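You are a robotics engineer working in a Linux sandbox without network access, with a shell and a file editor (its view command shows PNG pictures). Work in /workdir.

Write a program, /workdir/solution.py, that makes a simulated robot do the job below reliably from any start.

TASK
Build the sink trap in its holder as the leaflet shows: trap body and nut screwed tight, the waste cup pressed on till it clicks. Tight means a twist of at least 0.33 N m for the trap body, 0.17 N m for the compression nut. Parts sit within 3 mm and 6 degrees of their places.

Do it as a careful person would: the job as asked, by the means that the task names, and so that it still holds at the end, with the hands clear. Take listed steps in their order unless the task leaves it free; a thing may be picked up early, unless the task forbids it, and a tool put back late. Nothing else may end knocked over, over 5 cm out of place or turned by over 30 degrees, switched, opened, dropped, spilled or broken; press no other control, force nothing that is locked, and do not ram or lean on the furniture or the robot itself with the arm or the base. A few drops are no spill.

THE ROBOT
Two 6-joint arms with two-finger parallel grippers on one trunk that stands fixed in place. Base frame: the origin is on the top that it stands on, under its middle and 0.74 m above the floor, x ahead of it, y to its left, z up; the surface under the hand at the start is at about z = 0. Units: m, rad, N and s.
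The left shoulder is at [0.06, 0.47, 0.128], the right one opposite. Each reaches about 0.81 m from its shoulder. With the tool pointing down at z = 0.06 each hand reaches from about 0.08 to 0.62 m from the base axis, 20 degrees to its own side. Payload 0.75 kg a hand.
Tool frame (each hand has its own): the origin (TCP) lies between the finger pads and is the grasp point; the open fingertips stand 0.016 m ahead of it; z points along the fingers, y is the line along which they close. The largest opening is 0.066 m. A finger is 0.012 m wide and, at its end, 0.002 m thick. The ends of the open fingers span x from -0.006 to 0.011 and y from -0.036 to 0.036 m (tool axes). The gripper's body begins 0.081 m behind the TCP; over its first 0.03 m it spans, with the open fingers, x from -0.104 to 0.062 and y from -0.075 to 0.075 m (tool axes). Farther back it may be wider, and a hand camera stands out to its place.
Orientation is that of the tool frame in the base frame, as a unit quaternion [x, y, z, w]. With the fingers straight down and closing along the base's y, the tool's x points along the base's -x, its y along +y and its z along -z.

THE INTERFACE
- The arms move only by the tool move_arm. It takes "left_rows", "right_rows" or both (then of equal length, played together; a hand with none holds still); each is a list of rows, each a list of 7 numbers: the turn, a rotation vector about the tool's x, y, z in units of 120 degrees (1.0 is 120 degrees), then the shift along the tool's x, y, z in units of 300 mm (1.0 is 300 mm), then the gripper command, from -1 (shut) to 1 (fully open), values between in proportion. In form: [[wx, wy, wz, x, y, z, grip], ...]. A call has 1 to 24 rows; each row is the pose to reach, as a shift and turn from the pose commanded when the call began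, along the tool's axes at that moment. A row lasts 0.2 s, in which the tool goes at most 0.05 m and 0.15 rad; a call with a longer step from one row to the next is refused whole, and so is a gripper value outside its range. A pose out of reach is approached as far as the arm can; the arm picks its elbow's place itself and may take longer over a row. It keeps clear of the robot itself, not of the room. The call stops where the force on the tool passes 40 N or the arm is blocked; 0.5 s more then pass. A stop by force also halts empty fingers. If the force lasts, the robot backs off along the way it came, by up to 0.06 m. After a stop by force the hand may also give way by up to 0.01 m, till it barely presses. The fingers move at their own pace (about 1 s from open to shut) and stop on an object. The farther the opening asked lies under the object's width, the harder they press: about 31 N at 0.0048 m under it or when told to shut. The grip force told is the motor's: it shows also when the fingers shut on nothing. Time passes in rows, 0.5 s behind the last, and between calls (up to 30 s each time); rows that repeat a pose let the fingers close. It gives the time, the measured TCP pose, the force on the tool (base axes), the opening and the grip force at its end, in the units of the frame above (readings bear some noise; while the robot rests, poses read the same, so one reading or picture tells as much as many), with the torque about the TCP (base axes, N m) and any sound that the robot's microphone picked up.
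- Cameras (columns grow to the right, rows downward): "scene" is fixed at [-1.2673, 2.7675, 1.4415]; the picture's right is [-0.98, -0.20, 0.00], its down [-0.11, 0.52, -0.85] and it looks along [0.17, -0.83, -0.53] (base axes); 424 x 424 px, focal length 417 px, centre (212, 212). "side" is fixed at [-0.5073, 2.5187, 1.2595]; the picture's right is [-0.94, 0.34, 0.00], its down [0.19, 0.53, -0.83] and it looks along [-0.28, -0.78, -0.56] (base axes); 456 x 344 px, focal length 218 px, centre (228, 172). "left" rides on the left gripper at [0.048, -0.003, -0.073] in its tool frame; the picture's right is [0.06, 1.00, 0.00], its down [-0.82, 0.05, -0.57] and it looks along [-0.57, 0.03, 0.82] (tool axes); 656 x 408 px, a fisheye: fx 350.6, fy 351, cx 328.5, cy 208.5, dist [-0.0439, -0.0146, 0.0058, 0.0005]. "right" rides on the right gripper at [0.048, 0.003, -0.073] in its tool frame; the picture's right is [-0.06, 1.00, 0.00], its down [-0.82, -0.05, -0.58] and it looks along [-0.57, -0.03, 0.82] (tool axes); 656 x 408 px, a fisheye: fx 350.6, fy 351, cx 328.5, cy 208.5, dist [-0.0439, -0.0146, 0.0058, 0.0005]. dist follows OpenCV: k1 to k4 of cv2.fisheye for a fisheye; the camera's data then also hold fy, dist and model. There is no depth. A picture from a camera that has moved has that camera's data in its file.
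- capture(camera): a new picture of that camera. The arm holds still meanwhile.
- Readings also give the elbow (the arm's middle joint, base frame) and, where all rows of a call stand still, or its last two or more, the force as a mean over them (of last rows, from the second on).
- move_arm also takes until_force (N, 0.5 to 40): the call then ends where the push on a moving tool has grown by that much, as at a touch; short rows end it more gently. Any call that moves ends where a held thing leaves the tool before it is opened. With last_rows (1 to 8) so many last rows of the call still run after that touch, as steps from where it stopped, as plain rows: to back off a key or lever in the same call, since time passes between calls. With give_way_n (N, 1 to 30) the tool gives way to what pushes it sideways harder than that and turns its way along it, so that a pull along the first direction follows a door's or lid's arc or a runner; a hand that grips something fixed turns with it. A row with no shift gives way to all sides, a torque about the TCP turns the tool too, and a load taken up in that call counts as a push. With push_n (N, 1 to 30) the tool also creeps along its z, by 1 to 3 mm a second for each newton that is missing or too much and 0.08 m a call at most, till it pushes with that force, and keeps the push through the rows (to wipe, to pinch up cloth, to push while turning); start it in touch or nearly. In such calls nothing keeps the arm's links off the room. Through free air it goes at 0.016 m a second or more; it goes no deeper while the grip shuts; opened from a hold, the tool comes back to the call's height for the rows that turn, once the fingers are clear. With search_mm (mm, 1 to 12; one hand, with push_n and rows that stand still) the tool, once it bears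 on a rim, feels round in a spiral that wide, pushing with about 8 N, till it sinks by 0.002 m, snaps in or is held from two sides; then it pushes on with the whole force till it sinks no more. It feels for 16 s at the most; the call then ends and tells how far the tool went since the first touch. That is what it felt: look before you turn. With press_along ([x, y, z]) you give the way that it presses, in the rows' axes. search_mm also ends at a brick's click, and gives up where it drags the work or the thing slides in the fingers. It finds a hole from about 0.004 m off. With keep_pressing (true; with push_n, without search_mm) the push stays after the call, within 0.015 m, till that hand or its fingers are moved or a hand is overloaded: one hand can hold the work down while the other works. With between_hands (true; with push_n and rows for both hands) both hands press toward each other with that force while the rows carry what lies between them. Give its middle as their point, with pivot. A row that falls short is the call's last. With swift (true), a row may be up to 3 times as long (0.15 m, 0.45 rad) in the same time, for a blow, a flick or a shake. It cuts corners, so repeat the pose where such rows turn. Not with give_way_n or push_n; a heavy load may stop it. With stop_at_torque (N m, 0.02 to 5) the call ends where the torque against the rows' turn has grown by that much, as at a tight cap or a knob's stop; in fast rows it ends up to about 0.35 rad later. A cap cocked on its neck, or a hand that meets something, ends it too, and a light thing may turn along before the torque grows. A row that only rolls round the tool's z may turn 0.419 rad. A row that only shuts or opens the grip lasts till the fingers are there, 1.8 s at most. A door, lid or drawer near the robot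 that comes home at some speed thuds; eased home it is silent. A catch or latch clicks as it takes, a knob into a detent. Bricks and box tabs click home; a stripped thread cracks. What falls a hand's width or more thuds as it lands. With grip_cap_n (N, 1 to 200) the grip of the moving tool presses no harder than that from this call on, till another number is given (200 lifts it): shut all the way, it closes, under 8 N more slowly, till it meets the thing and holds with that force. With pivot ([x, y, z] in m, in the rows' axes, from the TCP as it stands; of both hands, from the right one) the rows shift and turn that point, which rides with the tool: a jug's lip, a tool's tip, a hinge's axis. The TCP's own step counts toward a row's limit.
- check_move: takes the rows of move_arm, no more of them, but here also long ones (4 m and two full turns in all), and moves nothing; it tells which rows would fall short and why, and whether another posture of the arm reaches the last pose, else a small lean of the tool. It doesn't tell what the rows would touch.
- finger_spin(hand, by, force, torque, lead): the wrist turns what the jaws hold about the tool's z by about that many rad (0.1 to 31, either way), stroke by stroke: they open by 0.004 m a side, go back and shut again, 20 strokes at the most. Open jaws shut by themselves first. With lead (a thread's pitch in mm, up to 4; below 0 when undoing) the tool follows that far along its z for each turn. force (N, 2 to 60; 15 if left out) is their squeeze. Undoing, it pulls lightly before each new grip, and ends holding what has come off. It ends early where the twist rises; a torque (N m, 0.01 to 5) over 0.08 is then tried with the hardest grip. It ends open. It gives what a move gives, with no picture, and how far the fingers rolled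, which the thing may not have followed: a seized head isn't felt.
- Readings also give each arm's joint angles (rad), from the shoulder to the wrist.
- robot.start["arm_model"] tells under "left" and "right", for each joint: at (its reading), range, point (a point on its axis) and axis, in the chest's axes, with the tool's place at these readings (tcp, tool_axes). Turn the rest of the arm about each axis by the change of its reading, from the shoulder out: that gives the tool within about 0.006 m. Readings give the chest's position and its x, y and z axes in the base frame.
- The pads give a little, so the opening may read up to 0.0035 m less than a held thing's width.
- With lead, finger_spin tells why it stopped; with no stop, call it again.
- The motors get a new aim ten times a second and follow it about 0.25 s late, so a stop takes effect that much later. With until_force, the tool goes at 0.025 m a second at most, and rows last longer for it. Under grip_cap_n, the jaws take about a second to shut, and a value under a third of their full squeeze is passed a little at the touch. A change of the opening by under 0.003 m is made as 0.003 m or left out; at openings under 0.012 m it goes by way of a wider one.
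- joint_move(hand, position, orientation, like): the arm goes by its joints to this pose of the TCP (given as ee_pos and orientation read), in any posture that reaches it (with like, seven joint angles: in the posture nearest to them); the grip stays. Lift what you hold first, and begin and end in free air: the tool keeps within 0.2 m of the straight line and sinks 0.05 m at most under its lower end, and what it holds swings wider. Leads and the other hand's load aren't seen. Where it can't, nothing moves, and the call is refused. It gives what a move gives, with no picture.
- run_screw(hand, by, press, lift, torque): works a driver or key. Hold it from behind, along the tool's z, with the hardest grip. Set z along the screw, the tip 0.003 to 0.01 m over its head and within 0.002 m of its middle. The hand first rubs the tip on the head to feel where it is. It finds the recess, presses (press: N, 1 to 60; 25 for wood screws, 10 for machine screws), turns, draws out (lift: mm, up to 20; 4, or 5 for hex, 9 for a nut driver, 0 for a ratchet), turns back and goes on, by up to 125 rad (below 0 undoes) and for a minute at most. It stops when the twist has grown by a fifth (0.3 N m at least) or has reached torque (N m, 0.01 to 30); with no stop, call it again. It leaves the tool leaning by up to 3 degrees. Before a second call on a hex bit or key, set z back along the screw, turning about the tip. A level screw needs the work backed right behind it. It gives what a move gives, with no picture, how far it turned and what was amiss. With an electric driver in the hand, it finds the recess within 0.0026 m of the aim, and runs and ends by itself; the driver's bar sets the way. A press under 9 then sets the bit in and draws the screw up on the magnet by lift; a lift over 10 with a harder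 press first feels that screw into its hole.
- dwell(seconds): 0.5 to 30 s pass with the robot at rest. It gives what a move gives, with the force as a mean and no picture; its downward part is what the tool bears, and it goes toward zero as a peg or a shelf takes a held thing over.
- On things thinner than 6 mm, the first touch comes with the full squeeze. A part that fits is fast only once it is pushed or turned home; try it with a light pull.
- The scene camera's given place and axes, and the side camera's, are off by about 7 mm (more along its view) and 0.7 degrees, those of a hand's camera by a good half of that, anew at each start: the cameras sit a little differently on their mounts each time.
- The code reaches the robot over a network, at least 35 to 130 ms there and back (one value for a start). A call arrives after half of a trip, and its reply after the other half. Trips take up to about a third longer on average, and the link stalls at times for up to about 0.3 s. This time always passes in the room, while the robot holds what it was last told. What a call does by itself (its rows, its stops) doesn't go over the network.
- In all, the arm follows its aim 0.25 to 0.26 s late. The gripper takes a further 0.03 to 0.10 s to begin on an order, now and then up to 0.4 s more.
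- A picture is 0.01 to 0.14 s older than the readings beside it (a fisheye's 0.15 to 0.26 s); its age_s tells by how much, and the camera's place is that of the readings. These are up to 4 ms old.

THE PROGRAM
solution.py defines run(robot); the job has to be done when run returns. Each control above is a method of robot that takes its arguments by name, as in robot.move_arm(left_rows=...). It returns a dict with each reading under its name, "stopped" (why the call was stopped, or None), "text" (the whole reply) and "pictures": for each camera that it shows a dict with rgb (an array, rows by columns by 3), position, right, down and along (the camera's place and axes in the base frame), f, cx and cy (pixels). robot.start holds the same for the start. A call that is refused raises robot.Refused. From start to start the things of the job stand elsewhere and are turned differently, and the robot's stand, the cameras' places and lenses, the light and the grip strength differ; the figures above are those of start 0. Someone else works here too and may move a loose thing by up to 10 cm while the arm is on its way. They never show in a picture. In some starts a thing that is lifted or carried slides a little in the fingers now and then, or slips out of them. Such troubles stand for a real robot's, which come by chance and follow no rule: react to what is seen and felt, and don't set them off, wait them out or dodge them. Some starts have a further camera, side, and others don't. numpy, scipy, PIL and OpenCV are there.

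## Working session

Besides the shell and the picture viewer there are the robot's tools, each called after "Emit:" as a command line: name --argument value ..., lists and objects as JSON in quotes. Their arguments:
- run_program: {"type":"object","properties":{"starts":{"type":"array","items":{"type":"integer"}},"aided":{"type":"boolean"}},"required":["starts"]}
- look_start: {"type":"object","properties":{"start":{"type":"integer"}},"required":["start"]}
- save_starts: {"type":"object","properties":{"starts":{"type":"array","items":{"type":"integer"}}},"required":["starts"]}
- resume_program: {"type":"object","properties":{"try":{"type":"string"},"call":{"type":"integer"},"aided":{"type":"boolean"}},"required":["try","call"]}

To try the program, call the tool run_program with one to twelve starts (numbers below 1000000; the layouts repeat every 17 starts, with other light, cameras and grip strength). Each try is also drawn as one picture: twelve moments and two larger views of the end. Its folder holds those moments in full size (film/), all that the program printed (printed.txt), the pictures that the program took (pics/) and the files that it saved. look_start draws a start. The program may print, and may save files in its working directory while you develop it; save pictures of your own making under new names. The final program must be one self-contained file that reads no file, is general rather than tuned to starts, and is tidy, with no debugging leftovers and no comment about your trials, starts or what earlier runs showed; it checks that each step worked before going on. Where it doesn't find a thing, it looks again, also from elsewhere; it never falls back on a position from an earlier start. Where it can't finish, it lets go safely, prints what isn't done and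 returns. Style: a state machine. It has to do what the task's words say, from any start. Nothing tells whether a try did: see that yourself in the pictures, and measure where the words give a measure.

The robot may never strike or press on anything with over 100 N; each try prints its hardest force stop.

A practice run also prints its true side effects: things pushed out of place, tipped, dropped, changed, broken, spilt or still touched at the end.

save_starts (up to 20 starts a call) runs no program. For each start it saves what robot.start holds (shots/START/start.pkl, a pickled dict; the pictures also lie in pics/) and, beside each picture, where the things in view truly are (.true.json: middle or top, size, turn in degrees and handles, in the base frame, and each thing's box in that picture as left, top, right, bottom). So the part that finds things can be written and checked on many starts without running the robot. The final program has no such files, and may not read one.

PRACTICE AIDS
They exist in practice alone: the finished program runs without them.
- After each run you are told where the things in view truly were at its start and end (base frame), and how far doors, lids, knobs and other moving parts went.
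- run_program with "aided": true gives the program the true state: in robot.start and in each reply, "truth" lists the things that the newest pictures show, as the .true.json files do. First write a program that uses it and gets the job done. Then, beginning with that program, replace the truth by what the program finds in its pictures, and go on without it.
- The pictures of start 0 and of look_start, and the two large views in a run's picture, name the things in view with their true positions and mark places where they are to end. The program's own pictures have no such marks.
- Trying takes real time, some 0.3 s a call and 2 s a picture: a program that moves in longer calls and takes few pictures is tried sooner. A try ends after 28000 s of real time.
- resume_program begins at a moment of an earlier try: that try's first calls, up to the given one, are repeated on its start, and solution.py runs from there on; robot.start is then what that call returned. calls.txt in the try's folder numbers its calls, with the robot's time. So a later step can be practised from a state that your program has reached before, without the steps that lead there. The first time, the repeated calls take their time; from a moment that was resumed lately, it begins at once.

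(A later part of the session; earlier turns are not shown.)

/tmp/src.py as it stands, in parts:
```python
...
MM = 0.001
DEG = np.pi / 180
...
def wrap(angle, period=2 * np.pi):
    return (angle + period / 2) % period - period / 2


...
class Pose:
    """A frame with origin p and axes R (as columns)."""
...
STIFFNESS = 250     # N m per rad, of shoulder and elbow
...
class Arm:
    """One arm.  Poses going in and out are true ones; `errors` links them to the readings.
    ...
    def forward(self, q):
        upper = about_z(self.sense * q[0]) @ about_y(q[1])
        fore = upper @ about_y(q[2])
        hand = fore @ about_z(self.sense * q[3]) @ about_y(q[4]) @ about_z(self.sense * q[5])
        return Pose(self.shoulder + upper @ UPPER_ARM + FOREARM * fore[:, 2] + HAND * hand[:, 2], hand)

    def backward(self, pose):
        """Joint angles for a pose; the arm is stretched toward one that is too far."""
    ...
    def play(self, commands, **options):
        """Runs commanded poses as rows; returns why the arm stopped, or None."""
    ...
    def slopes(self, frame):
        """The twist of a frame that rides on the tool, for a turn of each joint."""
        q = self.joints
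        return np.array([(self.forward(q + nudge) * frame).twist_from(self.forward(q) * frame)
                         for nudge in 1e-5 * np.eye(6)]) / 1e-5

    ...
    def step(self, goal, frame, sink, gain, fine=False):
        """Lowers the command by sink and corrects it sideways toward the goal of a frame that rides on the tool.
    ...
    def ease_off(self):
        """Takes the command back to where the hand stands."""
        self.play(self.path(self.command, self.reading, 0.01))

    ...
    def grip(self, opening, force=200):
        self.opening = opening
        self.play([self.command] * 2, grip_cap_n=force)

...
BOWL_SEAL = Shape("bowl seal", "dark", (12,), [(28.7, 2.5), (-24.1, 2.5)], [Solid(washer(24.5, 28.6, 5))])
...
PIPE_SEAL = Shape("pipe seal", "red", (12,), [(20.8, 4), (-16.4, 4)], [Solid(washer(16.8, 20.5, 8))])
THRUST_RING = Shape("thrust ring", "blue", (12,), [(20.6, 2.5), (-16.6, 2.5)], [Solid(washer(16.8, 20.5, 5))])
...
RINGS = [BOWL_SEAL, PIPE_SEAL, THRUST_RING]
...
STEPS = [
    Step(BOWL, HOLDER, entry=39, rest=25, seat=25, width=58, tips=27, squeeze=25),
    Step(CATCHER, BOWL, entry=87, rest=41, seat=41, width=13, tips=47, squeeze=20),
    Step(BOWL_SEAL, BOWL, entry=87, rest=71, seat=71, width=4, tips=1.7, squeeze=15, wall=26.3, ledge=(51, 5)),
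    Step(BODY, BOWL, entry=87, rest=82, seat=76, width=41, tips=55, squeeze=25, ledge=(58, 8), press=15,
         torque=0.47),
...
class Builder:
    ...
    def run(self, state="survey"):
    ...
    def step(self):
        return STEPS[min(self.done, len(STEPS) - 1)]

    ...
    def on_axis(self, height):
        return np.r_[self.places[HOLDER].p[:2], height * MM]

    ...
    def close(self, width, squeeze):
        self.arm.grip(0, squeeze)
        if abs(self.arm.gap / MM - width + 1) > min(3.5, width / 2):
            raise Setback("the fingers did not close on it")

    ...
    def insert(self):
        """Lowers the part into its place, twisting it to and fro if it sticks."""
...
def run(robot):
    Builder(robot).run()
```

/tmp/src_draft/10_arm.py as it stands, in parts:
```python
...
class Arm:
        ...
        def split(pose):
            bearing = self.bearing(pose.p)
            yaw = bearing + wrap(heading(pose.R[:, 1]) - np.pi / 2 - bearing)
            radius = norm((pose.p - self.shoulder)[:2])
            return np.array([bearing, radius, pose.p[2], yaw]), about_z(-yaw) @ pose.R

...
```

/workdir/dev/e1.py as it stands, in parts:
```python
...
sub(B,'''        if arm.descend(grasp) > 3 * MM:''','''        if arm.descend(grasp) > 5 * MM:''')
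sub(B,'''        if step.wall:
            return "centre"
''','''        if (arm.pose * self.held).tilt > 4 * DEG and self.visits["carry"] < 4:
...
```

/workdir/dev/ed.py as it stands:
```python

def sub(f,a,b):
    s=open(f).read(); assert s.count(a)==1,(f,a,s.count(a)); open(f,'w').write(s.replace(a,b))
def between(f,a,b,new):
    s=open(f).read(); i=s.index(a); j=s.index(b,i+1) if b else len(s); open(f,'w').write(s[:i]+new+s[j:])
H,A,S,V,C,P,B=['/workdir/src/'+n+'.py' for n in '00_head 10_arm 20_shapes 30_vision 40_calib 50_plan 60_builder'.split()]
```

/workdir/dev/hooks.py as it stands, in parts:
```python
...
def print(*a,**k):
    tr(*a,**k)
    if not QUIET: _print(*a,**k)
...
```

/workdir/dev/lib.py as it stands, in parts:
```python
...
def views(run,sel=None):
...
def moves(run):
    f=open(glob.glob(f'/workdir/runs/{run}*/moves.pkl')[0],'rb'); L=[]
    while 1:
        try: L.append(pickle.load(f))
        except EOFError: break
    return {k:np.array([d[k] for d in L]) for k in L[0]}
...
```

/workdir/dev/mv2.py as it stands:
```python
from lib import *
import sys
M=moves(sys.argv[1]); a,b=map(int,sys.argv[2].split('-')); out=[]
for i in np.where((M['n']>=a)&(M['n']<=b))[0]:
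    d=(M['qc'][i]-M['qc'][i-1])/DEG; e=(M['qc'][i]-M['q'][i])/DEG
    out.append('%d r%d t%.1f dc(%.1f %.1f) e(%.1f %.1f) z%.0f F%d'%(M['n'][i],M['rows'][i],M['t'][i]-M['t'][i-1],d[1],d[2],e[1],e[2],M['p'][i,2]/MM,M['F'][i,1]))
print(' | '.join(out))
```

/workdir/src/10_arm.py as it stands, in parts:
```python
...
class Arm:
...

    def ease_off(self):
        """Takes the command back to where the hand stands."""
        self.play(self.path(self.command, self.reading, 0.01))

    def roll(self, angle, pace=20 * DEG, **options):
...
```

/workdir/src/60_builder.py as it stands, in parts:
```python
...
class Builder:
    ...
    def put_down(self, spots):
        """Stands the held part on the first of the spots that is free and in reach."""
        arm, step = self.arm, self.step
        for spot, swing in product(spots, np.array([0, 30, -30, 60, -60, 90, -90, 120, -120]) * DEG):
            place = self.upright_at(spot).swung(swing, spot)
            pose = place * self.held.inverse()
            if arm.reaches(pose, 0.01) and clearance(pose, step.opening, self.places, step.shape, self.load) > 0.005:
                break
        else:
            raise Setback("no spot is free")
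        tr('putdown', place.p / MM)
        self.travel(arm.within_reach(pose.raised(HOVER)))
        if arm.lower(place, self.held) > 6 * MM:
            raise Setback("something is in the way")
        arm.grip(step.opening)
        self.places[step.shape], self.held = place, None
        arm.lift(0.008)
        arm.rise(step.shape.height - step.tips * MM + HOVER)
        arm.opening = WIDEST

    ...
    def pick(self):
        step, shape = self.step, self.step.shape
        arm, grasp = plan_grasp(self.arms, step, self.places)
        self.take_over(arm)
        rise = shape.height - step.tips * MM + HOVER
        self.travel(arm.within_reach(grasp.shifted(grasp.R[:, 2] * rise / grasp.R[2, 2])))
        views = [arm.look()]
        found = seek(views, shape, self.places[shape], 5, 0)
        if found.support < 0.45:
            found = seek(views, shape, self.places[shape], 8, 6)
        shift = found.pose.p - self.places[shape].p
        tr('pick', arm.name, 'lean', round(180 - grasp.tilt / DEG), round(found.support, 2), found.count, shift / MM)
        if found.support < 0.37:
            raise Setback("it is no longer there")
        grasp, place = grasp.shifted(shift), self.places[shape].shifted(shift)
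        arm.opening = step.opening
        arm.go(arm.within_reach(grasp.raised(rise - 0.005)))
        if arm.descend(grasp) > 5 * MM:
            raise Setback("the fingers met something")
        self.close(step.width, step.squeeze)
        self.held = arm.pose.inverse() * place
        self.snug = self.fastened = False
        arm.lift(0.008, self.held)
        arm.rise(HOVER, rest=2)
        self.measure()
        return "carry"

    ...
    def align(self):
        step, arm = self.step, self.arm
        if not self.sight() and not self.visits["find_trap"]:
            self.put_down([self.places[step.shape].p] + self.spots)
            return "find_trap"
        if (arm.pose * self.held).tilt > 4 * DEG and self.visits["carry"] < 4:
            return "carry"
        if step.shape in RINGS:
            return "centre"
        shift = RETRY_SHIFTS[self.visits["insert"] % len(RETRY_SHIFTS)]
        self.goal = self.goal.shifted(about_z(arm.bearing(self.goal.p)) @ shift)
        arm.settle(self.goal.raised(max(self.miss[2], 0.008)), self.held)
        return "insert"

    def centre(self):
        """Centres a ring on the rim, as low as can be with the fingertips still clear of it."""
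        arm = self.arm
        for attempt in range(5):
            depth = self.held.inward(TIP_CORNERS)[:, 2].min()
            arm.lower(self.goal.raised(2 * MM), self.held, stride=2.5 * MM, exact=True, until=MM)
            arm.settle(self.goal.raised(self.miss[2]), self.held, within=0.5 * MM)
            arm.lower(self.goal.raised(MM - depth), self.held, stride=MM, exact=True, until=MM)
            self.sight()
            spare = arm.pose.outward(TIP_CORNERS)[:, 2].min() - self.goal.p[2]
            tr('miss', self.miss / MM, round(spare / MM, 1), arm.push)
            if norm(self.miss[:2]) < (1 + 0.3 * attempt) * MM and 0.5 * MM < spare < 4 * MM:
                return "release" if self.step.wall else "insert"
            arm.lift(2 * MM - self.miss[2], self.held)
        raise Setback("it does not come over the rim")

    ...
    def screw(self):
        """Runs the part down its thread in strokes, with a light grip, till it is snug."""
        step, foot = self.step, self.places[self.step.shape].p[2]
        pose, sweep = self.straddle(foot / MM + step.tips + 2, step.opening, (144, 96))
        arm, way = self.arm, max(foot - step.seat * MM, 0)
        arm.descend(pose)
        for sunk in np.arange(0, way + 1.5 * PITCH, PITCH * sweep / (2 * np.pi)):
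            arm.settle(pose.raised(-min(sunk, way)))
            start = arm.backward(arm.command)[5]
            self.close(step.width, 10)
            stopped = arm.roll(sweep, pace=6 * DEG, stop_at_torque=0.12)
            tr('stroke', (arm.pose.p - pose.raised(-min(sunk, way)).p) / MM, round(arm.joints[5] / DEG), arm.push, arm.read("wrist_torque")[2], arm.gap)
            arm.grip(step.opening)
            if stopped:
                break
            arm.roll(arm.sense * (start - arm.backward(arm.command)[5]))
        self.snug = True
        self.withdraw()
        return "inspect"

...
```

```bash
cd /workdir/dev; python mv2.py 048 955-1061 | tr '|' '\n' | grep -B1 -v ' r1 ' | grep -v '^--' | tr '\n' '|'; echo; echo; python mv2.py 049 929-992
```

```text
 956 r1 t0.8 dc(0.0 0.0) e(-0.4 0.5) z164 F-8 | 965 r24 t13.7 dc(0.0 0.0) e(-0.1 -0.5) z162 F-13 | 973 r1 t0.8 dc(0.0 0.0) e(-0.1 -0.6) z162 F-9 | 974 r8 t2.2 dc(0.0 0.0) e(0.1 -0.2) z165 F-6 | 988 r1 t0.8 dc(0.3 -1.1) e(1.2 -1.3) z182 F12 | 989 r4 t1.3 dc(-6.9 4.2) e(-0.1 -0.7) z218 F-16 | 990 r11 t2.8 dc(7.9 -2.7) e(0.6 -0.1) z165 F9 | 998 r1 t0.7 dc(0.0 0.0) e(0.7 -0.4) z165 F2 | 999 r4 t1.5 dc(0.0 0.0) e(0.3 -0.4) z161 F3 | 1007 r1 t0.8 dc(0.0 0.0) e(0.3 -0.2) z162 F5 | 1008 r13 t3.2 dc(-2.8 16.7) e(-0.8 0.1) z93 F-9 | 1016 r1 t0.8 dc(0.0 0.0) e(-0.6 -0.3) z93 F-7 | 1017 r4 t1.4 dc(0.0 0.0) e(-0.7 -0.2) z92 F-8 | 1025 r1 t0.8 dc(0.0 0.0) e(-0.3 -0.8) z93 F-8 | 1026 r13 t3.2 dc(-4.3 -3.7) e(-0.9 0.0) z152 F-10 | 1034 r1 t0.7 dc(0.0 0.0) e(-0.4 -0.6) z153 F-4 | 1035 r4 t1.4 dc(0.0 0.0) e(-0.5 -0.1) z155 F-7 | 1043 r1 t0.7 dc(0.0 0.0) e(-0.2 -0.5) z155 F-7 | 1044 r12 t3.0 dc(-6.2 11.0) e(-0.8 0.2) z154 F-9 | 1052 r1 t0.8 dc(0.0 0.0) e(-0.5 -0.2) z154 F-6 | 1053 r4 t1.4 dc(0.0 0.0) e(-0.4 -0.3) z154 F-3 |

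929 r10 t2.8 dc(19.5 -31.7) e(1.4 -1.7) z228 F13 | 930 r1 t0.8 dc(-0.5 1.1) e(0.8 -0.6) z228 F12 | 931 r1 t0.8 dc(-0.0 0.6) e(0.6 -2.0) z215 F-13 | 932 r1 t0.7 dc(-0.0 -1.3) e(0.6 -1.6) z224 F5 | 933 r1 t0.8 dc(4.9 -7.6) e(0.8 -0.7) z221 F10 | 934 r1 t0.8 dc(2.1 -3.3) e(1.6 -2.0) z219 F11 | 935 r1 t0.8 dc(0.5 -0.0) e(0.5 0.0) z214 F5 | 936 r1 t0.8 dc(0.4 0.0) e(0.0 -0.2) z204 F4 | 937 r1 t0.7 dc(0.0 0.0) e(0.0 0.0) z205 F4 | 938 r1 t0.8 dc(0.0 0.0) e(0.1 0.0) z205 F4 | 939 r1 t0.8 dc(0.4 0.0) e(-0.3 0.0) z199 F-8 | 940 r1 t0.7 dc(0.3 0.0) e(0.3 -2.3) z190 F-13 | 941 r1 t0.8 dc(-2.1 3.0) e(-0.7 -0.1) z196 F-12 | 942 r1 t0.9 dc(1.6 -0.8) e(0.8 -0.5) z198 F1 | 943 r1 t0.7 dc(0.0 0.0) e(1.0 -0.9) z197 F-4 | 944 r1 t0.8 dc(0.0 0.0) e(0.7 -0.4) z197 F-4 | 945 r1 t0.7 dc(0.3 0.6) e(0.5 0.2) z193 F9 | 946 r1 t1.0 dc(-1.4 1.2) e(-1.5 2.8) z193 F6 | 947 r1 t0.9 dc(-0.7 2.0) e(-1.3 1.2) z184 F-5 | 948 r1 t0.7 dc(-1.1 2.7) e(-1.8 2.1) z181 F-14 | 949 r1 t0.8 dc(0.0 0.0) e(-1.7 1.9) z181 F-15 | 950 r1 t0.7 dc(0.0 0.0) e(-1.6 1.6) z181 F-14 | 951 r1 t1.1 dc(1.8 -2.5) e(0.2 0.5) z189 F11 | 952 r1 t0.8 dc(1.4 -3.4) e(0.6 -0.2) z192 F9 | 953 r1 t0.7 dc(1.1 -2.8) e(1.1 -1.2) z196 F9 | 954 r1 t0.8 dc(-0.3 0.0) e(0.5 0.0) z199 F7 | 955 r1 t0.8 dc(0.0 0.0) e(0.5 0.0) z200 F7 | 956 r1 t0.7 dc(0.0 0.0) e(0.5 0.0) z200 F6 | 957 r1 t0.8 dc(0.0 -0.0) e(0.1 0.0) z195 F5 | 958 r1 t0.7 dc(-0.0 0.0) e(0.6 0.0) z200 F-1 | 959 r1 t0.8 dc(0.0 -0.0) e(0.3 0.0) z196 F7 | 960 r1 t0.8 dc(-0.0 -0.0) e(0.6 0.0) z200 F8 | 961 r1 t0.7 dc(0.0 0.0) e(0.6 0.0) z200 F6 | 962 r1 t0.8 dc(0.0 0.0) e(0.6 0.0) z200 F6 | 963 r1 t0.8 dc(0.6 0.0) e(0.5 0.0) z193 F-1 | 964 r1 t0.7 dc(-2.3 3.5) e(-0.9 0.8) z188 F-12 | 965 r1 t0.8 dc(-0.9 2.5) e(-1.1 0.7) z183 F-14 | 966 r1 t0.7 dc(-0.9 2.4) e(-1.0 0.4) z179 F-14 | 967 r1 t0.8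 dc(0.0 0.0) e(-1.0 0.4) z179 F-15 | 968 r1 t0.8 dc(0.0 0.0) e(-1.0 0.4) z179 F-15 | 969 r1 t0.7 dc(-0.5 1.6) e(-1.2 0.7) z176 F-16 | 970 r1 t0.8 dc(-0.8 2.1) e(-0.7 -0.2) z172 F-16 | 971 r1 t0.8 dc(-0.3 1.1) e(-1.0 0.4) z170 F-10 | 972 r1 t0.8 dc(-0.5 1.5) e(-0.7 -0.3) z166 F-15 | 973 r1 t0.8 dc(0.0 0.0) e(-0.7 -0.3) z166 F-13 | 974 r1 t0.7 dc(0.0 0.0) e(-0.7 -0.3) z166 F-12 | 975 r1 t0.8 dc(-0.3 1.1) e(-0.9 0.7) z166 F-14 | 976 r1 t0.7 dc(-0.2 1.0) e(-0.8 0.1) z161 F-16 | 977 r1 t0.8 dc(-0.2 0.9) e(-0.9 0.3) z158 F-15 | 978 r1 t0.8 dc(-0.2 1.0) e(-0.7 -0.2) z155 F-16 | 979 r1 t0.7 dc(0.0 0.0) e(-0.6 -0.2) z155 F-15 | 980 r1 t0.8 dc(0.0 0.0) e(-0.7 -0.2) z155 F-16 | 981 r1 t0.8 dc(1.5 -2.0) e(0.9 -1.1) z162 F9 | 982 r1 t0.7 dc(0.5 -1.8) e(1.5 -1.7) z168 F13 | 983 r1 t0.8 dc(0.8 -2.3) e(1.1 -1.1) z171 F12 | 984 r1 t0.7 dc(0.6 -2.0) e(1.4 -1.5) z176 F12 | 985 r1 t0.8 dc(0.0 0.0) e(1.3 -1.4) z176 F13 | 986 r1 t0.8 dc(0.0 0.0) e(1.3 -1.3) z176 F12 | 987 r1 t0.7 dc(0.8 -2.3) e(1.0 -0.9) z179 F12 | 988 r1 t0.8 dc(0.6 -2.0) e(0.4 0.3) z184 F11 | 989 r1 t0.8 dc(0.6 -2.0) e(1.3 -1.3) z188 F13 | 990 r1 t0.7 dc(1.4 -3.4) e(1.4 -1.6) z191 F10 | 991 r1 t0.8 dc(0.0 0.0) e(1.4 -1.6) z191 F7 | 992 r1 t0.7 dc(0.0 0.0) e(1.3 -1.5) z191 F7
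```

```bash
cd /workdir/dev && cat > os2.py <<'E'
from lib import *
import sys,collections
R=[];Q=collections.defaultdict(list)
for r in sys.argv[1:]:
  for path in sorted(glob.glob(f'/workdir/runs/{r}*')):
    M=moves(path.split('/')[-1]); e=(M['qc']-M['q'])/DEG
    for i in range(2,len(e)):
        if M['rows'][i]==1 and M['rows'][i-1]==1 and M['arm'][i]==M['arm'][i-1] and M['tag'][i][1:] in('pick','centre','insert','align','screw','release'):
            R.append([M['q'][i,2]/DEG,*(e[i]-e[i-1])[:3]])
    for t in set(M['tag']):
        if t[1:] in('centre','insert'): Q[t].append(M['q'][M['tag']==t][min(5,(M['tag']==t).sum()-1),2]/DEG)
R=np.array(R)
for a,b in zip(E:=[15,30,35,40,45,50,55,60,70,80,100,120,170],E[1:]):
    m=(R[:,0]>a)&(R[:,0]<=b); s=R[m,1:].std(0); print(a,b,m.sum(),s.round(2),'radial mm %.2f'%(s[2]*DEG*303*np.sin(((a+b)/2-11.2)/2*DEG)))
for t in sorted(Q): print(t,np.percentile(Q[t],[0,10,50,90]).round())
E
python os2.py 039 043 044 046
```

```text
15 30 124 [0.07 0.41 0.87] radial mm 0.45
30 35 348 [0.07 0.48 0.74] radial mm 0.72
35 40 802 [0.07 0.36 0.59] radial mm 0.71
40 45 1305 [0.07 0.33 0.5 ] radial mm 0.72
45 50 1560 [0.06 0.3  0.43] radial mm 0.70
50 55 1623 [0.05 0.26 0.35] radial mm 0.66
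55 60 1409 [0.05 0.24 0.3 ] radial mm 0.62
60 70 1536 [0.06 0.24 0.26] radial mm 0.63
70 80 856 [0.06 0.21 0.23] radial mm 0.63
80 100 850 [0.07 0.21 0.21] radial mm 0.71
100 120 1644 [0.09 0.18 0.2 ] radial mm 0.79
120 170 2025 [0.13 0.22 0.19] radial mm 0.91
0insert [44. 51. 61. 87.]
1insert [41. 42. 47. 76.]
2centre [39. 44. 56. 83.]
3insert [44. 45. 50. 72.]
4insert [46. 49. 52. 56.]
5centre [30. 38. 43. 50.]
6centre [33. 36. 39. 51.]
6insert [32. 42. 49. 56.]
7insert [44. 47. 49. 56.]
8insert [46. 49. 53. 72.]
9insert [42. 45. 48. 53.]
```

```bash
cd /workdir/dev && cat > /tmp/e.py <<'E'
import sys; sys.path.insert(0,'/workdir/dev')
from ed import *
sub(A,'''    def ease_off(self):
        """Takes the command back to where the hand stands."""
        self.play(self.path(self.command, self.reading, 0.01))
''','''    def ease_off(self, force=0):
        """Takes the command to where the hand stands, or so far under it that the hand rests with the force."""
        q = self.backward(self.reading) - force * self.slopes(Pose())[:, 2] / STIFFNESS
        self.play(self.path(self.command, self.forward(q), 0.02))
''')
sub(B,'''            self.close(step.width, 10)
            stopped''','''            self.close(step.width, 18)
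            arm.ease_off(6)
            stopped''')
sub(B,'''            arm.grip(step.opening)
            if stopped:''','''            arm.opening = step.opening
            arm.ease_off()
            arm.grip(step.opening)
            if stopped:''')
sub(B,'foot / MM + step.tips + 2','foot / MM + step.tips + 4')
sub(B,'''"""Runs the part down its thread in strokes, with a light grip, till it is snug."""''','''"""Runs the part down its thread in strokes till it is snug, resting on it so that the trap is not lifted."""''')
sub(B,'''        if step.shape in RINGS:
            return "centre"''','''        if step.wall:
            return "centre"''')
sub(B,'''return "release" if self.step.wall else "insert"''','''return "release"''')
E
python /tmp/e.py; cd ..; ./mk.py from=046_start151:923_7screw stop=8locate
```

```text
resume /workdir/runs/046_start151/ck/923_7screw.pkl
```

Emit:
resume_program --try "046_start151" --call 923 --aided true

```text
start 151: the program ran to its end; ended at 1205 s after 160 calls; force stops 0; side effects: none; picture: runs/050_start151/film.png
truly, at the start (base frame, m): trap holder middle [0.384, 0.018, 0.02], turned 17.0 degrees; trap bowl middle [0.418, 0.346, 0.035], turned -87.0 degrees; sediment catcher middle [0.424, 0.226, 0.034], turned -87.0 degrees; bowl seal middle [0.339, 0.222, 0.015], turned -87.0 degrees; inlet pipe middle [0.435, -0.2, 0.041], turned -90.0 degrees; pipe seal middle [0.35, -0.2, 0.016], turned -90.0 degrees; thrust ring middle [0.27, -0.2, 0.015], turned -90.0 degrees; strainer basket middle [0.357, -0.31, 0.02], turned -90.0 degrees; trap body middle [0.329, 0.348, 0.038], turned -125.0 degrees; compression nut middle [0.181, -0.355, 0.014], turned 67.0 degrees; waste cup middle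 [0.435, -0.31, 0.024], turned -90.0 degrees; grey parts tray middle [0.346, 0.282, 0.008], turned -87.0 degrees; black parts tray middle [0.355, -0.265, 0.008], turned -90.0 degrees; sink trap leaflet middle [0.65, -0.034, 0.133], turned -95.0 degrees
truly, at the end (base frame, m): trap holder middle [0.384, 0.018, 0.02], turned 17.0 degrees; trap bowl middle [0.384, 0.018, 0.056], turned -166.0 degrees; bowl seal middle [0.383, 0.018, 0.073], turned -134.0 degrees; inlet pipe middle [0.385, 0.018, 0.15], turned -75.0 degrees; strainer basket middle [0.357, -0.31, 0.02], turned -90.0 degrees; trap body middle [0.394, 0.021, 0.11], turned 13.0 degrees; compression nut middle [0.384, 0.018, 0.147], turned -4.0 degrees; waste cup middle [0.435, -0.31, 0.024], turned -90.0 degrees; black parts tray middle [0.355, -0.265, 0.008], turned -90.0 degrees; yellow t-shirt middle [0.448, -0.575, 0.036], its own corners (two of the hem, then the upper outer ends) [[0.413, -0.519, 0.006], [0.427, -0.559, 0.006], [0.398, -0.654, 0.009], [0.541, -0.538, 0.005]], the middle of its top edge [0.494, -0.655, 0.013], 25% lying open; washing basket middle [0.46, -0.568, 0.038], turned -180.0 degrees; grey parts tray middle [0.346, 0.282, 0.008], turned -87.0 degrees; sink trap leaflet middle [0.65, -0.034, 0.133], turned -95.0 degrees
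END 8locate 1083
```

```bash
cd /workdir; ./c.sh 050; cd dev; cat > mv3.py <<'E'
from lib import *
import sys
for path in sorted(glob.glob(f'/workdir/runs/{sys.argv[1]}*')):
  M=moves(path.split('/')[-1]); print(path[-12:])
  for i in np.where((M['rows']>=16)&np.char.endswith(M['tag'],'screw')&(M['gap']<.053))[0]:
    print(' ',M['tag'][i][0],'z%.0f'%(M['p'][i-2,2]/MM),((M['p'][i-1:i+4,2]-M['p'][i-2,2])/MM).round().astype(int),'xy',((M['p'][i,:2]-M['p'][i-2,:2])/MM).round().astype(int),'F',M['F'][i-1:i+1,2].round().astype(int),M['T'][i,2],end=';')
  print()
E
python mv3.py 050
```

```text
##### 050_start151
[7] SCR923 axis .7 139 [1.9 1.1 -.3] 0 straddle left 2 144 73 stroke [.1 1.2 -3.5] -70 .1 .07 .0511 stroke [-3 .9 0] -70 2.4 .04 .05 stroke [-1.5 1 -1] -70 3.9 .05 .0502 stroke [-.4 1.2 -4.1] -70 .7 .08 .0509 stroke [-1 1.1 -1.8] -70 1.7 .08 .0515 stroke [1 1.3 -7.2] -70 12.0 .03 .0503 #1010 move_arm: stopped in row 6 (left hand): the torque grew by the amount asked stroke [-.2 .1 3.1] 46 7.7 -.07 .0502 INS1019 axis .7 137 [.5 .8 .3] 0 inspect .5 179 [-.8 -.2 -1.1] 104 TIG1023 straddle left 1 45 24 hard 32.3 .0503 [0 .2 -1.5] 12/14 22/1 23/9 23/14 28/1 28/4 28/14 28/3 30/14 38/13 30/13 33/11 35/7 31/8 35/3 36/4 turned [-.9 1.4 -2 -13.7] .05 [-4.9 5.4 4.1] INS1079 axis .6 149 [-.2 -.8 -.1] 0 inspect .55 181 [-.7 .7 -.9] 104
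[8] LOC1083
050_start151
  7 z165 [ 0 -2 -3 -3  1] xy [0 1] F [1 0] 0.07;  7 z166 [ 0 -1 -4 -4 -2] xy [-3  0] F [12  2] 0.04;  7 z165 [ 0 -2 -2 -3  1] xy [-1  1] F [0 4] 0.05;  7 z161 [ 0 -2 -7 -7 -2] xy [0 2] F [3 1] 0.08;  7 z161 [ 0 -1 -5 -5 -7] xy [0 2] F [1 2] 0.08;  7 z156 [ 0 -2 -1 -1 -3] xy [1 1] F [ 0 12] 0.03;  7 z164 [0 0 0 0 1] xy [0 0] F [0 8] -0.07;
```

```bash
cd /workdir/dev && cat > tq.py <<'E'
from lib import *
import sys
def load(path):
    f=open(path+'/views.pkl','rb'); L=[]
    while 1:
        try: d=pickle.load(f)
        except EOFError: return L
        L.append((d['n'],d['tag'],{t['name']:t for t in d['truth'] or []}))
for r in sys.argv[1:]:
  for path in sorted(glob.glob(f'/workdir/runs/{r}*')):
    L=load(path); M=moves(path.split('/')[-1]); out=[]
    def rel(n,a,b,after):
        c=[T[a]['yaw']-T[b]['yaw'] for m,_,T in L if a in T and b in T and (m>n)==after]
        return c[0 if after else -1] if c else np.nan
    for tag,a,b in(('3tighten','trap body','trap bowl'),('7tighten','compression nut','trap body')):
        I=np.where(M['tag']==tag)[0]
        if not len(I): continue
        J=[i for i in I if abs(abs(M['qc'][i,5]-M['qc'][i-1,5])-1.2*DEG)<1e-4]; n=M['n'][J[0]]
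        d=lambda a,b:wrap(rel(n,a,b,False)-rel(n,a,b,True),360)
        out.append('%s notches %d wrist %.0f rel %.0f'%(tag[0],len(J),abs(M['q'][J[-1],5]-M['q'][J[0]-1,5])/DEG,d(a,b))+(' body %.0f'%d('trap body','trap bowl') if tag[0]=='7' else ''))
    print(path[-3:],' | '.join(out))
E
python tq.py 043 044 046
```

```text
120 3 notches 8 wrist 6 rel 5 | 7 notches 11 wrist 11 rel 5 body 1
122 3 notches 21 wrist 22 rel 6 | 7 notches 13 wrist 13 rel 12 body 1
123 3 notches 23 wrist 24 rel 21 | 7 notches 13 wrist 13 rel 9 body 0
125 3 notches 7 wrist 5 rel 3 | 7 notches 12 wrist 12 rel 9 body 2
130 3 notches 7 wrist 5 rel 2 | 7 notches 13 wrist 13 rel 9 body 0
131 3 notches 9 wrist 7 rel 4 | 7 notches 15 wrist 16 rel 13 body 0
132 3 notches 9 wrist 7 rel 4 | 7 notches 14 wrist 15 rel 9 body 1
135 3 notches 10 wrist 8 rel 5 | 7 notches 15 wrist 16 rel 13 body 2
136 3 notches 9 wrist 8 rel 4 | 7 notches 13 wrist 13 rel 8 body 1
138 3 notches 25 wrist 26 rel 24
141 3 notches 12 wrist 11 rel 6 | 7 notches 16 wrist 17 rel 13 body 1
143 3 notches 20 wrist 21 rel 5 | 7 notches 16 wrist 17 rel 14 body 1
144 
145 3 notches 10 wrist 8 rel 4 | 7 notches 14 wrist 15 rel 9 body 1
146 3 notches 8 wrist 6 rel 3 | 7 notches 11 wrist 11 rel 7 body 1
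149 3 notches 9 wrist 7 rel 4
138 3 notches 9 wrist 7 rel 5 | 7 notches 14 wrist 14 rel 11 body 2
150 3 notches 8 wrist 6 rel 1 | 7 notches 14 wrist 14 rel 9 body 1
151 3 notches 10 wrist 8 rel 6
152 3 notches 9 wrist 7 rel 3 | 7 notches 14 wrist 14 rel 12 body 1
153 3 notches 26 wrist 28 rel 24
154 3 notches 10 wrist 8 rel 4 | 7 notches 14 wrist 14 rel 9 body 1
155 3 notches 9 wrist 7 rel 5 | 7 notches 16 wrist 17 rel 10 body 1
156 3 notches 11 wrist 9 rel 5 | 7 notches 18 wrist 19 rel 14 body 2
```

```bash
cd /workdir && for r in runs/04[346]_*; do echo -n "${r: -3}:"; grep -m1 '^hard' $r/trace.txt | cut -d' ' -f2 | tr '\n' ' '; done; echo; for r in 043_start122 044_start143 043_start123 046_start153 043_start130; do ./c.sh $r 3 | grep -o 'hard.*INS' | cut -c1-330; done; cd dev; python - <<'E'
from lib import *
v=views('046_start138',['4locate'])[0]; v=views('046_start138',['3inspect'])[-1]; print(v.T['trap body']); print(v.T['trap holder'])
for path in sorted(glob.glob('/workdir/runs/04[346]*')):
    M=moves(path.split('/')[-1]); m=(M['rows']==8)&np.char.endswith(M['tag'],'screw'); m2=(M['rows']==24)&(M['tag']=='3screw')
    if m.any(): print('%.2f/%.2f'%(M['T'][m,2].mean(),M['T'][m2,2][:-1].mean()),end=' ')
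E
```

```text
120:33.1 122:32.8 123:33.0 125:29.6 130:33.4 131:28.7 132:33.1 135:32.3 136:32.5 138:32.9 141:30.7 143:33.0 144:145:28.7 146:32.7 149:28.3 138:32.7 150:32.6 151:32.5 152:32.3 153:32.7 154:32.4 155:32.8 156:32.9 
hard 32.8 .0574 [.2 -.6 -.1] 12/19 25/20 32/18 28/19 37/19 30/18 35/17 41/17 47/18 38/19 49/19 42/19 46/14 43/16 41/15 40/14 20/15 22/13 27/11 21/12 32/12 45/11 54/11 51/12 turned [-1.8 1.4 -6.3 -21.9] .0554 [-.5 -.8 12.2] INS
hard 33.0 .057 [.8 .2 -.2] 15/15 18/20 22/16 22/17 28/20 36/18 35/15 47/19 42/19 47/15 46/15 51/19 46/20 48/15 45/16 37/18 23/14 20/19 18/12 19/16 30/12 35/14 47/14 41/15 53/14 48/13 turned [-.2 1.1 -5.7 -20.9] .0554 [-.2 .1 13.8] INS
hard 33.0 .057 [-.4 -.5 -1.6] 14/16 23/15 25/14 28/14 34/15 37/16 39/16 40/15 42/16 6/16 7/17 9/16 12/15 15/15 16/13 19/16 21/16 26/18 32/15 36/15 42/15 45/16 55/15 53/14 turned [-.5 -.6 -2.2 -24.6] .057 [0 -2.8 14.5] INS
hard 32.7 .0571 [-.1 .5 -.1] 11/16 23/18 30/18 28/16 28/18 33/20 34/16 39/18 34/16 42/20 42/19 45/19 6/19 3/18 6/17 12/17 10/16 20/19 20/19 24/20 28/20 36/20 40/18 42/18 47/19 41/20 55/20 54/20 turned [1.4 1.7 -1.1 -27.6] .0571 [5 -6.5 20.9] INS
hard 33.4 .0569 [.2 0 -.4] 11/15 14/11 16/11 26/10 44/11 45/10 54/11 50/10 turned [-.1 -.8 -.4 -5.1] .0569 [-.1 -2.1 10.9] INS
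{'name': 'trap body', 'centre': [0.422, 0.072, 0.11], 'size': [0.078, 0.058, 0.068], 'yaw': 3.0, 'tilt': 0, 'foot_top_z': [0.076, 0.144]}
{'name': 'trap holder', 'centre': [0.412, 0.072, 0.02], 'size': [0.2, 0.12, 0.039], 'yaw': 140.0, 'tilt': 0, 'foot_top_z': [0.0, 0.039]}
-0.01/0.09 -0.01/0.09 -0.01/0.07 0.00/0.07 -0.01/0.08 -0.00/0.04 -0.01/0.07 -0.00/0.07 -0.02/0.07 0.00/0.07 -0.00/0.06 -0.00/0.07 -0.01/0.07 0.00/0.07 -0.01/0.07 0.01/0.08 -0.00/0.07 -0.01/0.07 0.01/0.09 -0.01/0.09 -0.00/0.08 0.01/0.06 -0.01/0.09 
```

```bash
cd /workdir/dev && cat > tq2.py <<'E'
from lib import *
import sys
for r in sys.argv[2:]:
  for path in sorted(glob.glob(f'/workdir/runs/{r}*')):
    M=moves(path.split('/')[-1]); k=sys.argv[1]
    S=np.where((M['tag']==k+'screw')&(M['rows']>=16)&(M['gap']<(.045 if k=='3' else .053)))[0]
    I=np.where(M['tag']==k+'tighten')[0]
    if not len(I): continue
    J=[i for i in I if abs(abs(M['qc'][i,5]-M['qc'][i-1,5])-1.2*DEG)<1e-4]
    print(path[-3:],'screw',[round(abs(M['q'][i,5]-M['q'][i-1,5])/DEG) for i in S],' '.join('%.1f:%d'%(abs(M['q'][i,5]-M['q'][J[0]-1,5])/DEG,100*M['T'][i,2])+('(%.1f)'%(abs(M['qc'][i,5]-M['q'][i,5])/DEG)) for i in J))
E
python tq2.py 3 043_start12 046_start153 046_start150 044_start138; grep -A200 '== 3screw' ../runs/043_start123/trace.txt | grep view | head -6 | cut -c1-170;  grep -B8 '== 3screw' ../runs/043_start123/trace.txt | grep view | tail -1 | cut -c1-170
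```

```text
120 screw [144, 143, 143, 143, 143, 143, 68] 0.1:15(1.6) 0.6:23(2.3) 1.6:26(2.4) 2.7:31(2.6) 3.7:36(2.7) 4.6:35(3.0) 5.3:45(3.5) 6.2:52(3.8)
122 screw [143, 143, 144, 144, 143, 144, 55] 0.1:12(1.3) 0.4:25(2.2) 1.6:32(2.2) 2.6:28(2.4) 3.6:37(2.6) 4.6:30(2.8) 5.8:35(2.8) 6.4:41(3.4) 7.9:47(3.1) 8.8:49(3.4) 10.2:46(3.2) 11.5:43(3.1) 12.9:41(2.9) 13.9:40(3.1) 16.6:20(1.7) 17.2:22(2.2) 18.5:27(2.1) 20.0:21(1.8) 20.6:32(2.4) 21.1:45(3.2) 21.5:54(3.9)
123 screw [143, 143, 144, 144, 143, 144, 40] 0.1:14(0.6) 0.4:23(1.6) 1.4:25(1.7) 2.5:28(1.8) 3.4:34(2.1) 4.5:37(2.2) 5.5:39(2.5) 6.7:40(2.4) 7.7:42(2.6) 11.1:6(0.4) 12.3:7(0.4) 13.2:9(0.7) 14.7:12(0.4) 15.7:15(0.6) 16.5:16(1.0) 17.8:19(0.9) 18.7:21(1.2) 19.6:26(1.5) 20.5:32(1.8) 21.5:36(2.0) 22.3:42(2.4) 23.0:45(2.9) 23.9:55(3.2)
125 screw [144, 143, 143, 144, 144, 143, 49] 0.2:15(1.0) 1.1:20(1.3) 1.7:30(1.9) 2.8:26(2.0) 3.5:33(2.5) 4.2:42(3.0) 5.3:47(3.1)
153 screw [143, 143, 143, 143, 143, 144, 32] 0.2:11(1.2) 0.7:23(1.9) 1.9:30(1.9) 2.9:28(2.1) 4.0:28(2.2) 5.3:33(2.1) 6.0:34(2.6) 7.2:39(2.7) 8.4:34(2.6) 9.3:42(2.9) 10.4:42(3.0) 11.7:45(2.9) 15.0:6(0.8) 16.2:3(0.8) 17.2:6(1.0) 18.4:12(1.0) 19.4:10(1.2) 20.5:20(1.3) 21.6:20(1.4) 22.4:24(1.9) 23.3:28(2.1) 24.6:36(2.0) 25.3:40(2.5) 26.0:42(3.0) 26.9:47(3.3) 28.0:55(3.5)
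150 screw [143, 143, 143, 143, 143, 143, 52] 0.0:13(1.0) 1.0:19(1.2) 2.2:14(1.2) 3.0:25(1.6) 4.1:25(1.7) 4.8:32(2.1) 5.2:41(2.9) 6.2:51(3.2)
138 screw [143, 143, 143, 143, 143, 143, 40] 0.1:13(1.5) 1.0:18(1.8) 1.7:25(2.3) 2.5:27(2.7) 3.6:32(2.8) 4.8:33(2.8) 6.0:37(2.8) 7.1:38(2.9) 8.0:37(3.2) 11.3:9(1.1) 12.5:9(1.1) 13.5:5(1.3) 14.9:4(1.1) 15.8:8(1.3) 16.9:9(1.5) 18.1:13(1.5) 18.9:20(1.9) 20.0:18(2.0) 21.2:19(2.0) 21.9:28(2.5) 22.7:32(2.9) 23.8:36(3.0) 24.7:40(3.3) 25.7:50(3.4) 26.4:54(4.0)
   view 480 [('p bowl', [0.263, 0.003], [0.025, 0.087], 0, -96.0), ('p body', [0.26, 0.013], [0.076, 0.144], 0, 104.0)]
   view 482 [('p bowl', [0.263, 0.003], [0.025, 0.087], 0, -96.0), ('p body', [0.26, 0.013], [0.076, 0.144], 0, 104.0)]
   view 555 [('p bowl', [0.262, 0.003], [0.025, 0.087], 0, -99.0), ('p body', [0.264, 0.013], [0.076, 0.144], 0, 80.0)]
   view 557 [('p bowl', [0.262, 0.003], [0.025, 0.087], 0, -99.0), ('p body', [0.264, 0.013], [0.076, 0.144], 0, 80.0)]
   view 559 [('t pipe', [0.395, -0.205], [0.004, 0.077], 0, -87.0), ('p body', [0.264, 0.013], [0.076, 0.144], 0, 80.0)]
   view 561 [('t pipe', [0.395, -0.205], [0.004, 0.077], 0, -87.0), ('p body', [0.264, 0.013], [0.076, 0.144], 0, 80.0)]
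   view 418 [('p bowl', [0.262, 0.003], [0.025, 0.087], 0, -96.0), ('p body', [0.262, -0.007], [0.082, 0.15], 0, -90.0)]
```

```bash
cd /workdir/dev && python - <<'E'
from lib import *
for path in sorted(glob.glob('/workdir/runs/0[1-5]*/moves.pkl')):
    try: M=moves(path.split('/')[-2])
    except Exception: continue
    if M['T'][:,2].max()>.62:
        i=np.argmax(M['T'][:,2]); J=[j for j in range(max(i-45,1),i+2) if abs(M['qc'][j,5]-M['qc'][j-1,5])>.005 and M['gap'][j]<.06]
        print(path.split('/')[-2],M['tag'][i],' '.join('%.0f:%d'%(abs(M['q'][j,5]-M['q'][J[0],5])/DEG,100*M['T'][j,2]) for j in J))
E
python tq2.py 7 046 | sed 's/([0-9.]*)//g'
```

```text
025_start11  0:16 0:7 0:4 1:9 1:15 1:19 1:12 2:16 2:18 2:14 2:14 3:14 3:15 3:17 4:20 4:15 4:27 4:21 5:25 5:27 5:28 5:30 6:27 6:27 6:28 6:28 6:27 6:30 7:32 7:31 8:33 8:33 9:33 11:33 12:33 14:35 15:37 17:33 17:45 19:41 20:55 21:65 22:64 24:68 25:72 26:74 26:71
026_start11  0:-17 0:-22 1:-21 1:-25 1:-22 2:-25 2:-25 2:-37 2:-34 2:-45 2:-46 3:-44 3:-45 3:-43 3:-37 3:-27 3:-24 3:-17 2:-6 2:-7 2:0 2:10 2:7 2:14 1:8 1:7 1:13 0:14 0:11 1:10 1:8 1:8 2:16 2:10 2:18 2:13 4:24 4:30 5:47 6:47 6:50 8:55 8:56 9:66 10:63 11:69 15:36
042_start117 7tighten 0:36 1:35 2:39 4:35 5:35 6:33 7:42 8:56 9:51 9:66
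138 screw [143, 143, 143, 143, 143, 144, 27] 0.2:12 1.1:20 1.8:17 3.0:26 4.1:24 5.2:24 6.2:28 7.3:28 8.6:31 9.7:35 10.7:31 12.2:33 13.0:35 14.2:37
150 screw [144, 144, 144, 144, 143, 143, 25] 0.7:4 1.3:18 2.4:10 3.4:17 4.5:24 5.4:26 6.4:26 7.7:24 9.0:28 9.9:31 11.0:33 12.2:32 13.3:34 14.2:37
152 screw [144, 143, 144, 144, 144, 143, 22] 0.2:9 1.0:19 2.1:20 3.1:23 4.4:20 5.3:24 6.6:28 8.0:28 8.7:27 9.8:28 11.0:30 12.3:34 13.4:32 14.4:35
154 screw [143, 143, 143, 143, 143, 143, 24] 0.4:13 1.2:17 2.4:21 3.2:20 4.8:26 5.3:25 6.6:25 7.6:28 8.8:23 9.8:28 11.4:27 12.2:30 13.6:31 14.3:35
155 screw [143, 143, 143, 143, 144, 143, 27] 0.2:16 1.2:18 2.2:17 3.4:15 4.5:24 5.5:20 6.5:22 7.8:24 9.0:26 10.1:31 11.3:31 12.6:26 14.0:24 14.7:26 15.9:33 16.7:36
156 screw [143, 144, 144, 143, 143, 143, 26] 0.3:11 1.4:16 2.4:11 3.2:18 4.2:25 5.0:28 6.1:27 7.4:27 8.4:33 9.8:36 10.8:35 11.7:31 13.0:33 14.3:30 15.8:33 16.7:31 18.0:33 18.8:45
```

```bash
cd /workdir/dev && cat > tq3.py <<'E'
from lib import *
import sys
def load(path):
    f=open(path+'/views.pkl','rb'); L=[]
    while 1:
        try: d=pickle.load(f)
        except EOFError: return L
        L.append((d['n'],d['tag'],{t['name']:t for t in d['truth'] or []}))
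for r in sys.argv[1:]:
  for path in sorted(glob.glob(f'/workdir/runs/{r}*')):
    L=load(path); M=moves(path.split('/')[-1]); out=[]
    def rel(n,a,b,after):
        c=[T[a]['yaw']-T[b]['yaw'] for m,_,T in L if a in T and b in T and (m>n)==after]
        return c[0 if after else -1] if c else np.nan
    for k,a,b in(('3','trap body','trap bowl'),('7','compression nut','trap body')):
        I=np.where(M['tag']==k+'tighten')[0]
        S=np.where((M['tag']==k+'screw')&(M['rows']>=16)&(M['gap']<(.045 if k=='3' else .053)))[0]
        if not len(I) or not len(S): continue
        n0,n1=M['n'][S[0]],M['n'][I[-8]]; r0=rel(n0,a,b,False)
        out.append('%s wrist %d screw %.0f tight %.0f'%(k,sum(abs(M['q'][i,5]-M['q'][i-1,5])/DEG for i in S),900+wrap(r0-rel(n1,a,b,False)-900,360),900+wrap(r0-rel(n1,a,b,True)-900,360)))
    print(path[-3:],' | '.join(out))
E
python tq3.py 043 044 046
```

```text
120 3 wrist 927 screw 902 tight 907 | 7 wrist 890 screw 887 tight 892
122 3 wrist 915 screw 902 tight 908 | 7 wrist 882 screw 882 tight 894
123 3 wrist 900 screw 886 tight 907 | 7 wrist 889 screw 883 tight 892
125 3 wrist 909 screw 903 tight 906 | 7 wrist 885 screw 884 tight 893
130 3 wrist 898 screw 893 tight 895 | 7 wrist 886 screw 886 tight 895
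131 3 wrist 909 screw 903 tight 907 | 7 wrist 884 screw 882 tight 895
132 3 wrist 909 screw 903 tight 907 | 7 wrist 891 screw 885 tight 894
135 3 wrist 912 screw 903 tight 908 | 7 wrist 883 screw 882 tight 895
136 3 wrist 918 screw 901 tight 905 | 7 wrist 891 screw 887 tight 895
138 3 wrist 898 screw 882 tight 906
141 3 wrist 909 screw 901 tight 907 | 7 wrist 886 screw 883 tight 896
143 3 wrist 920 screw 902 tight 907 | 7 wrist 889 screw 881 tight 895
144 
145 3 wrist 909 screw 903 tight 907 | 7 wrist 886 screw 886 tight 895
146 3 wrist 916 screw 904 tight 907 | 7 wrist 886 screw 886 tight 893
149 3 wrist 910 screw 903 tight 907
138 3 wrist 920 screw 902 tight 907 | 7 wrist 887 screw 884 tight 895
150 3 wrist 912 screw 904 tight 905 | 7 wrist 886 screw 885 tight 894
151 3 wrist 923 screw 901 tight 907
152 3 wrist 911 screw 904 tight 907 | 7 wrist 883 screw 881 tight 893
153 3 wrist 891 screw 883 tight 907
154 3 wrist 910 screw 903 tight 907 | 7 wrist 884 screw 883 tight 892
155 3 wrist 916 screw 902 tight 907 | 7 wrist 886 screw 882 tight 892
156 3 wrist 910 screw 903 tight 908 | 7 wrist 886 screw 886 tight 900
```

```bash
cd /workdir && ls runs/046_start152/ck | grep -E '_(2|3|5|6|7)' | tr '\n' ' '; cat > dev/x4.py <<'E'
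def experiment(B,rb):
    B.done=7; B.visits.clear(); STEPS[7].torque=.62
    B.run('locate')
E
./mk.py from=046_start152:6locate exp=dev/x4.py stop=8locate
```

```text
209_2locate.pkl 213_2pick.pkl 233_2carry.pkl 235_2align.pkl 236_2centre.pkl 253_2release.pkl 263_2inspect.pkl 267_3locate.pkl 272_3pick.pkl 291_3carry.pkl 293_3align.pkl 294_3insert.pkl 306_3release.pkl 316_3inspect.pkl 320_3screw.pkl 382_3inspect.pkl 386_3tighten.pkl 449_3inspect.pkl 529_5locate.pkl 533_5pick.pkl 550_5carry.pkl 552_5align.pkl 553_5centre.pkl 568_5release.pkl 576_5inspect.pkl 580_6locate.pkl 586_6pick.pkl 605_6carry.pkl 607_6align.pkl 608_6centre.pkl 616_6insert.pkl 626_6release.pkl 636_6inspect.pkl 640_7locate.pkl 646_7pick.pkl 674_7carry.pkl 676_7align.pkl 678_7insert.pkl 705_7release.pkl 716_7inspect.pkl 720_7screw.pkl 784_7inspect.pkl 788_7tighten.pkl 842_7inspect.pkl resume /workdir/runs/046_start152/ck/580_6locate.pkl
```

Emit:
resume_program --try "046_start152" --call 580 --aided true

```text
start 152: the program ran to its end; ended at 994 s after 227 calls; force stops 0; side effects: none; picture: runs/051_start152/film.png
truly, at the start (base frame, m): trap holder middle [0.277, -0.029, 0.02], turned 152.0 degrees; trap bowl middle [0.424, 0.288, 0.035], turned -91.0 degrees; sediment catcher middle [0.421, 0.168, 0.034], turned -91.0 degrees; bowl seal middle [0.336, 0.17, 0.015], turned -91.0 degrees; inlet pipe middle [0.384, -0.253, 0.041], turned -97.0 degrees; pipe seal middle [0.299, -0.242, 0.016], turned -97.0 degrees; thrust ring middle [0.22, -0.232, 0.015], turned -97.0 degrees; strainer basket middle [0.293, -0.352, 0.02], turned -97.0 degrees; trap body middle [0.289, 0.38, 0.034], turned -81.0 degrees; compression nut middle [0.216, -0.343, 0.018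], turned -97.0 degrees; waste cup middle [0.37, -0.362, 0.024], turned -97.0 degrees; black parts tray middle [0.296, -0.307, 0.008], turned -97.0 degrees; grey parts tray middle [0.347, 0.23, 0.008], turned -91.0 degrees; sink trap leaflet middle [0.604, -0.017, 0.133], turned -87.0 degrees; yellow t-shirt middle [0.398, -0.626, 0.036], its own corners (two of the hem, then the upper outer ends) [[0.362, -0.57, 0.006], [0.377, -0.609, 0.006], [0.348, -0.704, 0.009], [0.491, -0.588, 0.005]], the middle of its top edge [0.443, -0.705, 0.013], 25% lying open; washing basket middle [0.41, -0.618, 0.038], turned 180.0 degrees
truly, at the end (base frame, m): trap holder middle [0.277, -0.029, 0.02], turned 151.0 degrees; trap bowl middle [0.277, -0.029, 0.056], turned -92.0 degrees; sediment catcher middle [0.278, -0.03, 0.071], turned -76.0 degrees; bowl seal middle [0.278, -0.029, 0.073], turned -149.0 degrees; inlet pipe middle [0.278, -0.029, 0.15], turned -116.0 degrees; pipe seal middle [0.278, -0.028, 0.148], turned -46.0 degrees; thrust ring middle [0.22, -0.232, 0.015], turned -97.0 degrees; strainer basket middle [0.293, -0.352, 0.02], turned -97.0 degrees; trap body middle [0.285, -0.023, 0.11], turned 40.0 degrees; compression nut middle [0.277, -0.029, 0.147], turned 179.0 degrees; waste cup middle [0.37, -0.362, 0.024], turned -97.0 degrees; grey parts tray middle [0.347, 0.23, 0.008], turned -91.0 degrees; black parts tray middle [0.296, -0.307, 0.008], turned -97.0 degrees; sink trap leaflet middle [0.604, -0.017, 0.133], turned -87.0 degrees
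END 8locate 807
```

```bash
cd /workdir; ./c.sh 051 . 'locate|pick|axis|target|h\.'; cd dev; python tq2.py 7 051 | sed 's/([0-9.]*)//g'; python tq3.py 051
```

```text
##### 051_start152
[7] LOC580 PIC586 CAR616 ALI618 INS619 miss [0 .5 -.3] 1 REL648 INS659 inspect .64 179 [.1 -.5 4.7] 101 SCR663 straddle right 0 144 -77 stroke [.4 -.6 -2.2] 66 2.6 .06 .05 stroke [-1.1 -.5 -2.1] 66 6.9 .05 .0511 stroke [-2.1 .2 -2] 66 2.7 .04 .0515 stroke [-.4 -.5 -.6] 66 6.1 .05 .0511 stroke [-2.3 .3 -.5] 66 3.8 .07 .05 stroke [-.6 -.8 -.8] 66 7.3 .08 .0508 #728 move_arm: stopped in row 6 (right hand): the torque grew by the amount asked stroke [-.2 -.1 .6] -54 3.5 .0 .0515 INS740 inspect .64 178 [-.6 0 -1.4] 101 TIG744 straddle right 0 45 -28 hard 32.7 .0508 [-.2 -.1 -.1] 9/3 6/3 10/3 8/3 20/12 24/4 27/4 28/3 28/12 32/1 37/8 37/10 41/3 35/9 34/11 36/5 36/4 43/5 57/6 62/6 56/7 72/9 65/10 turned [-.9 -.6 -.5 -20.7] .0508 [2.1 3.2 10.2] INS803 inspect .6 178 [-.6 .2 -1.2] 101
[8] LOC807
152 screw [144, 144, 143, 143, 143, 144, 24] 1.0:9 2.0:6 2.9:10 4.1:8 4.9:20 5.5:24 6.4:27 7.8:28 8.9:28 9.9:32 11.4:37 12.0:37 13.4:41 14.4:35 15.8:34 16.6:36 18.4:36 19.1:43 19.5:57 20.0:62 20.6:72
152 7 wrist 884 screw 888 tight 900
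```

```bash
cd /workdir && cat > dev/x4.py <<'E'
def experiment(B,rb):
    roll=Arm.roll; n=[0]
    def roll2(a,angle,pace=20*DEG,**o):
        if 'stop_at_torque' in o:
            n[0]+=1
            if n[0]%7==0: roll(a,10*DEG); return 'stop'
        return roll(a,angle,pace,**o)
    Arm.roll=roll2
    STEPS[3].torque=.62; STEPS[3].press=11; STEPS[7].torque=.62
    B.done=3; B.visits.clear(); B.places[BOWL_SEAL]=Pose(B.on_axis(71))
    loc=B.locate
    def locate():
        if B.done==5:
            B.done=7; B.places[PIPE_SEAL]=Pose(B.on_axis(144)); B.places[THRUST_RING]=Pose(B.on_axis(152))
        return loc()
    B.locate=locate
    B.run('locate')
E
./mk.py from=046_start152:2locate exp=dev/x4.py stop=8locate
```

```text
resume /workdir/runs/046_start152/ck/209_2locate.pkl
```

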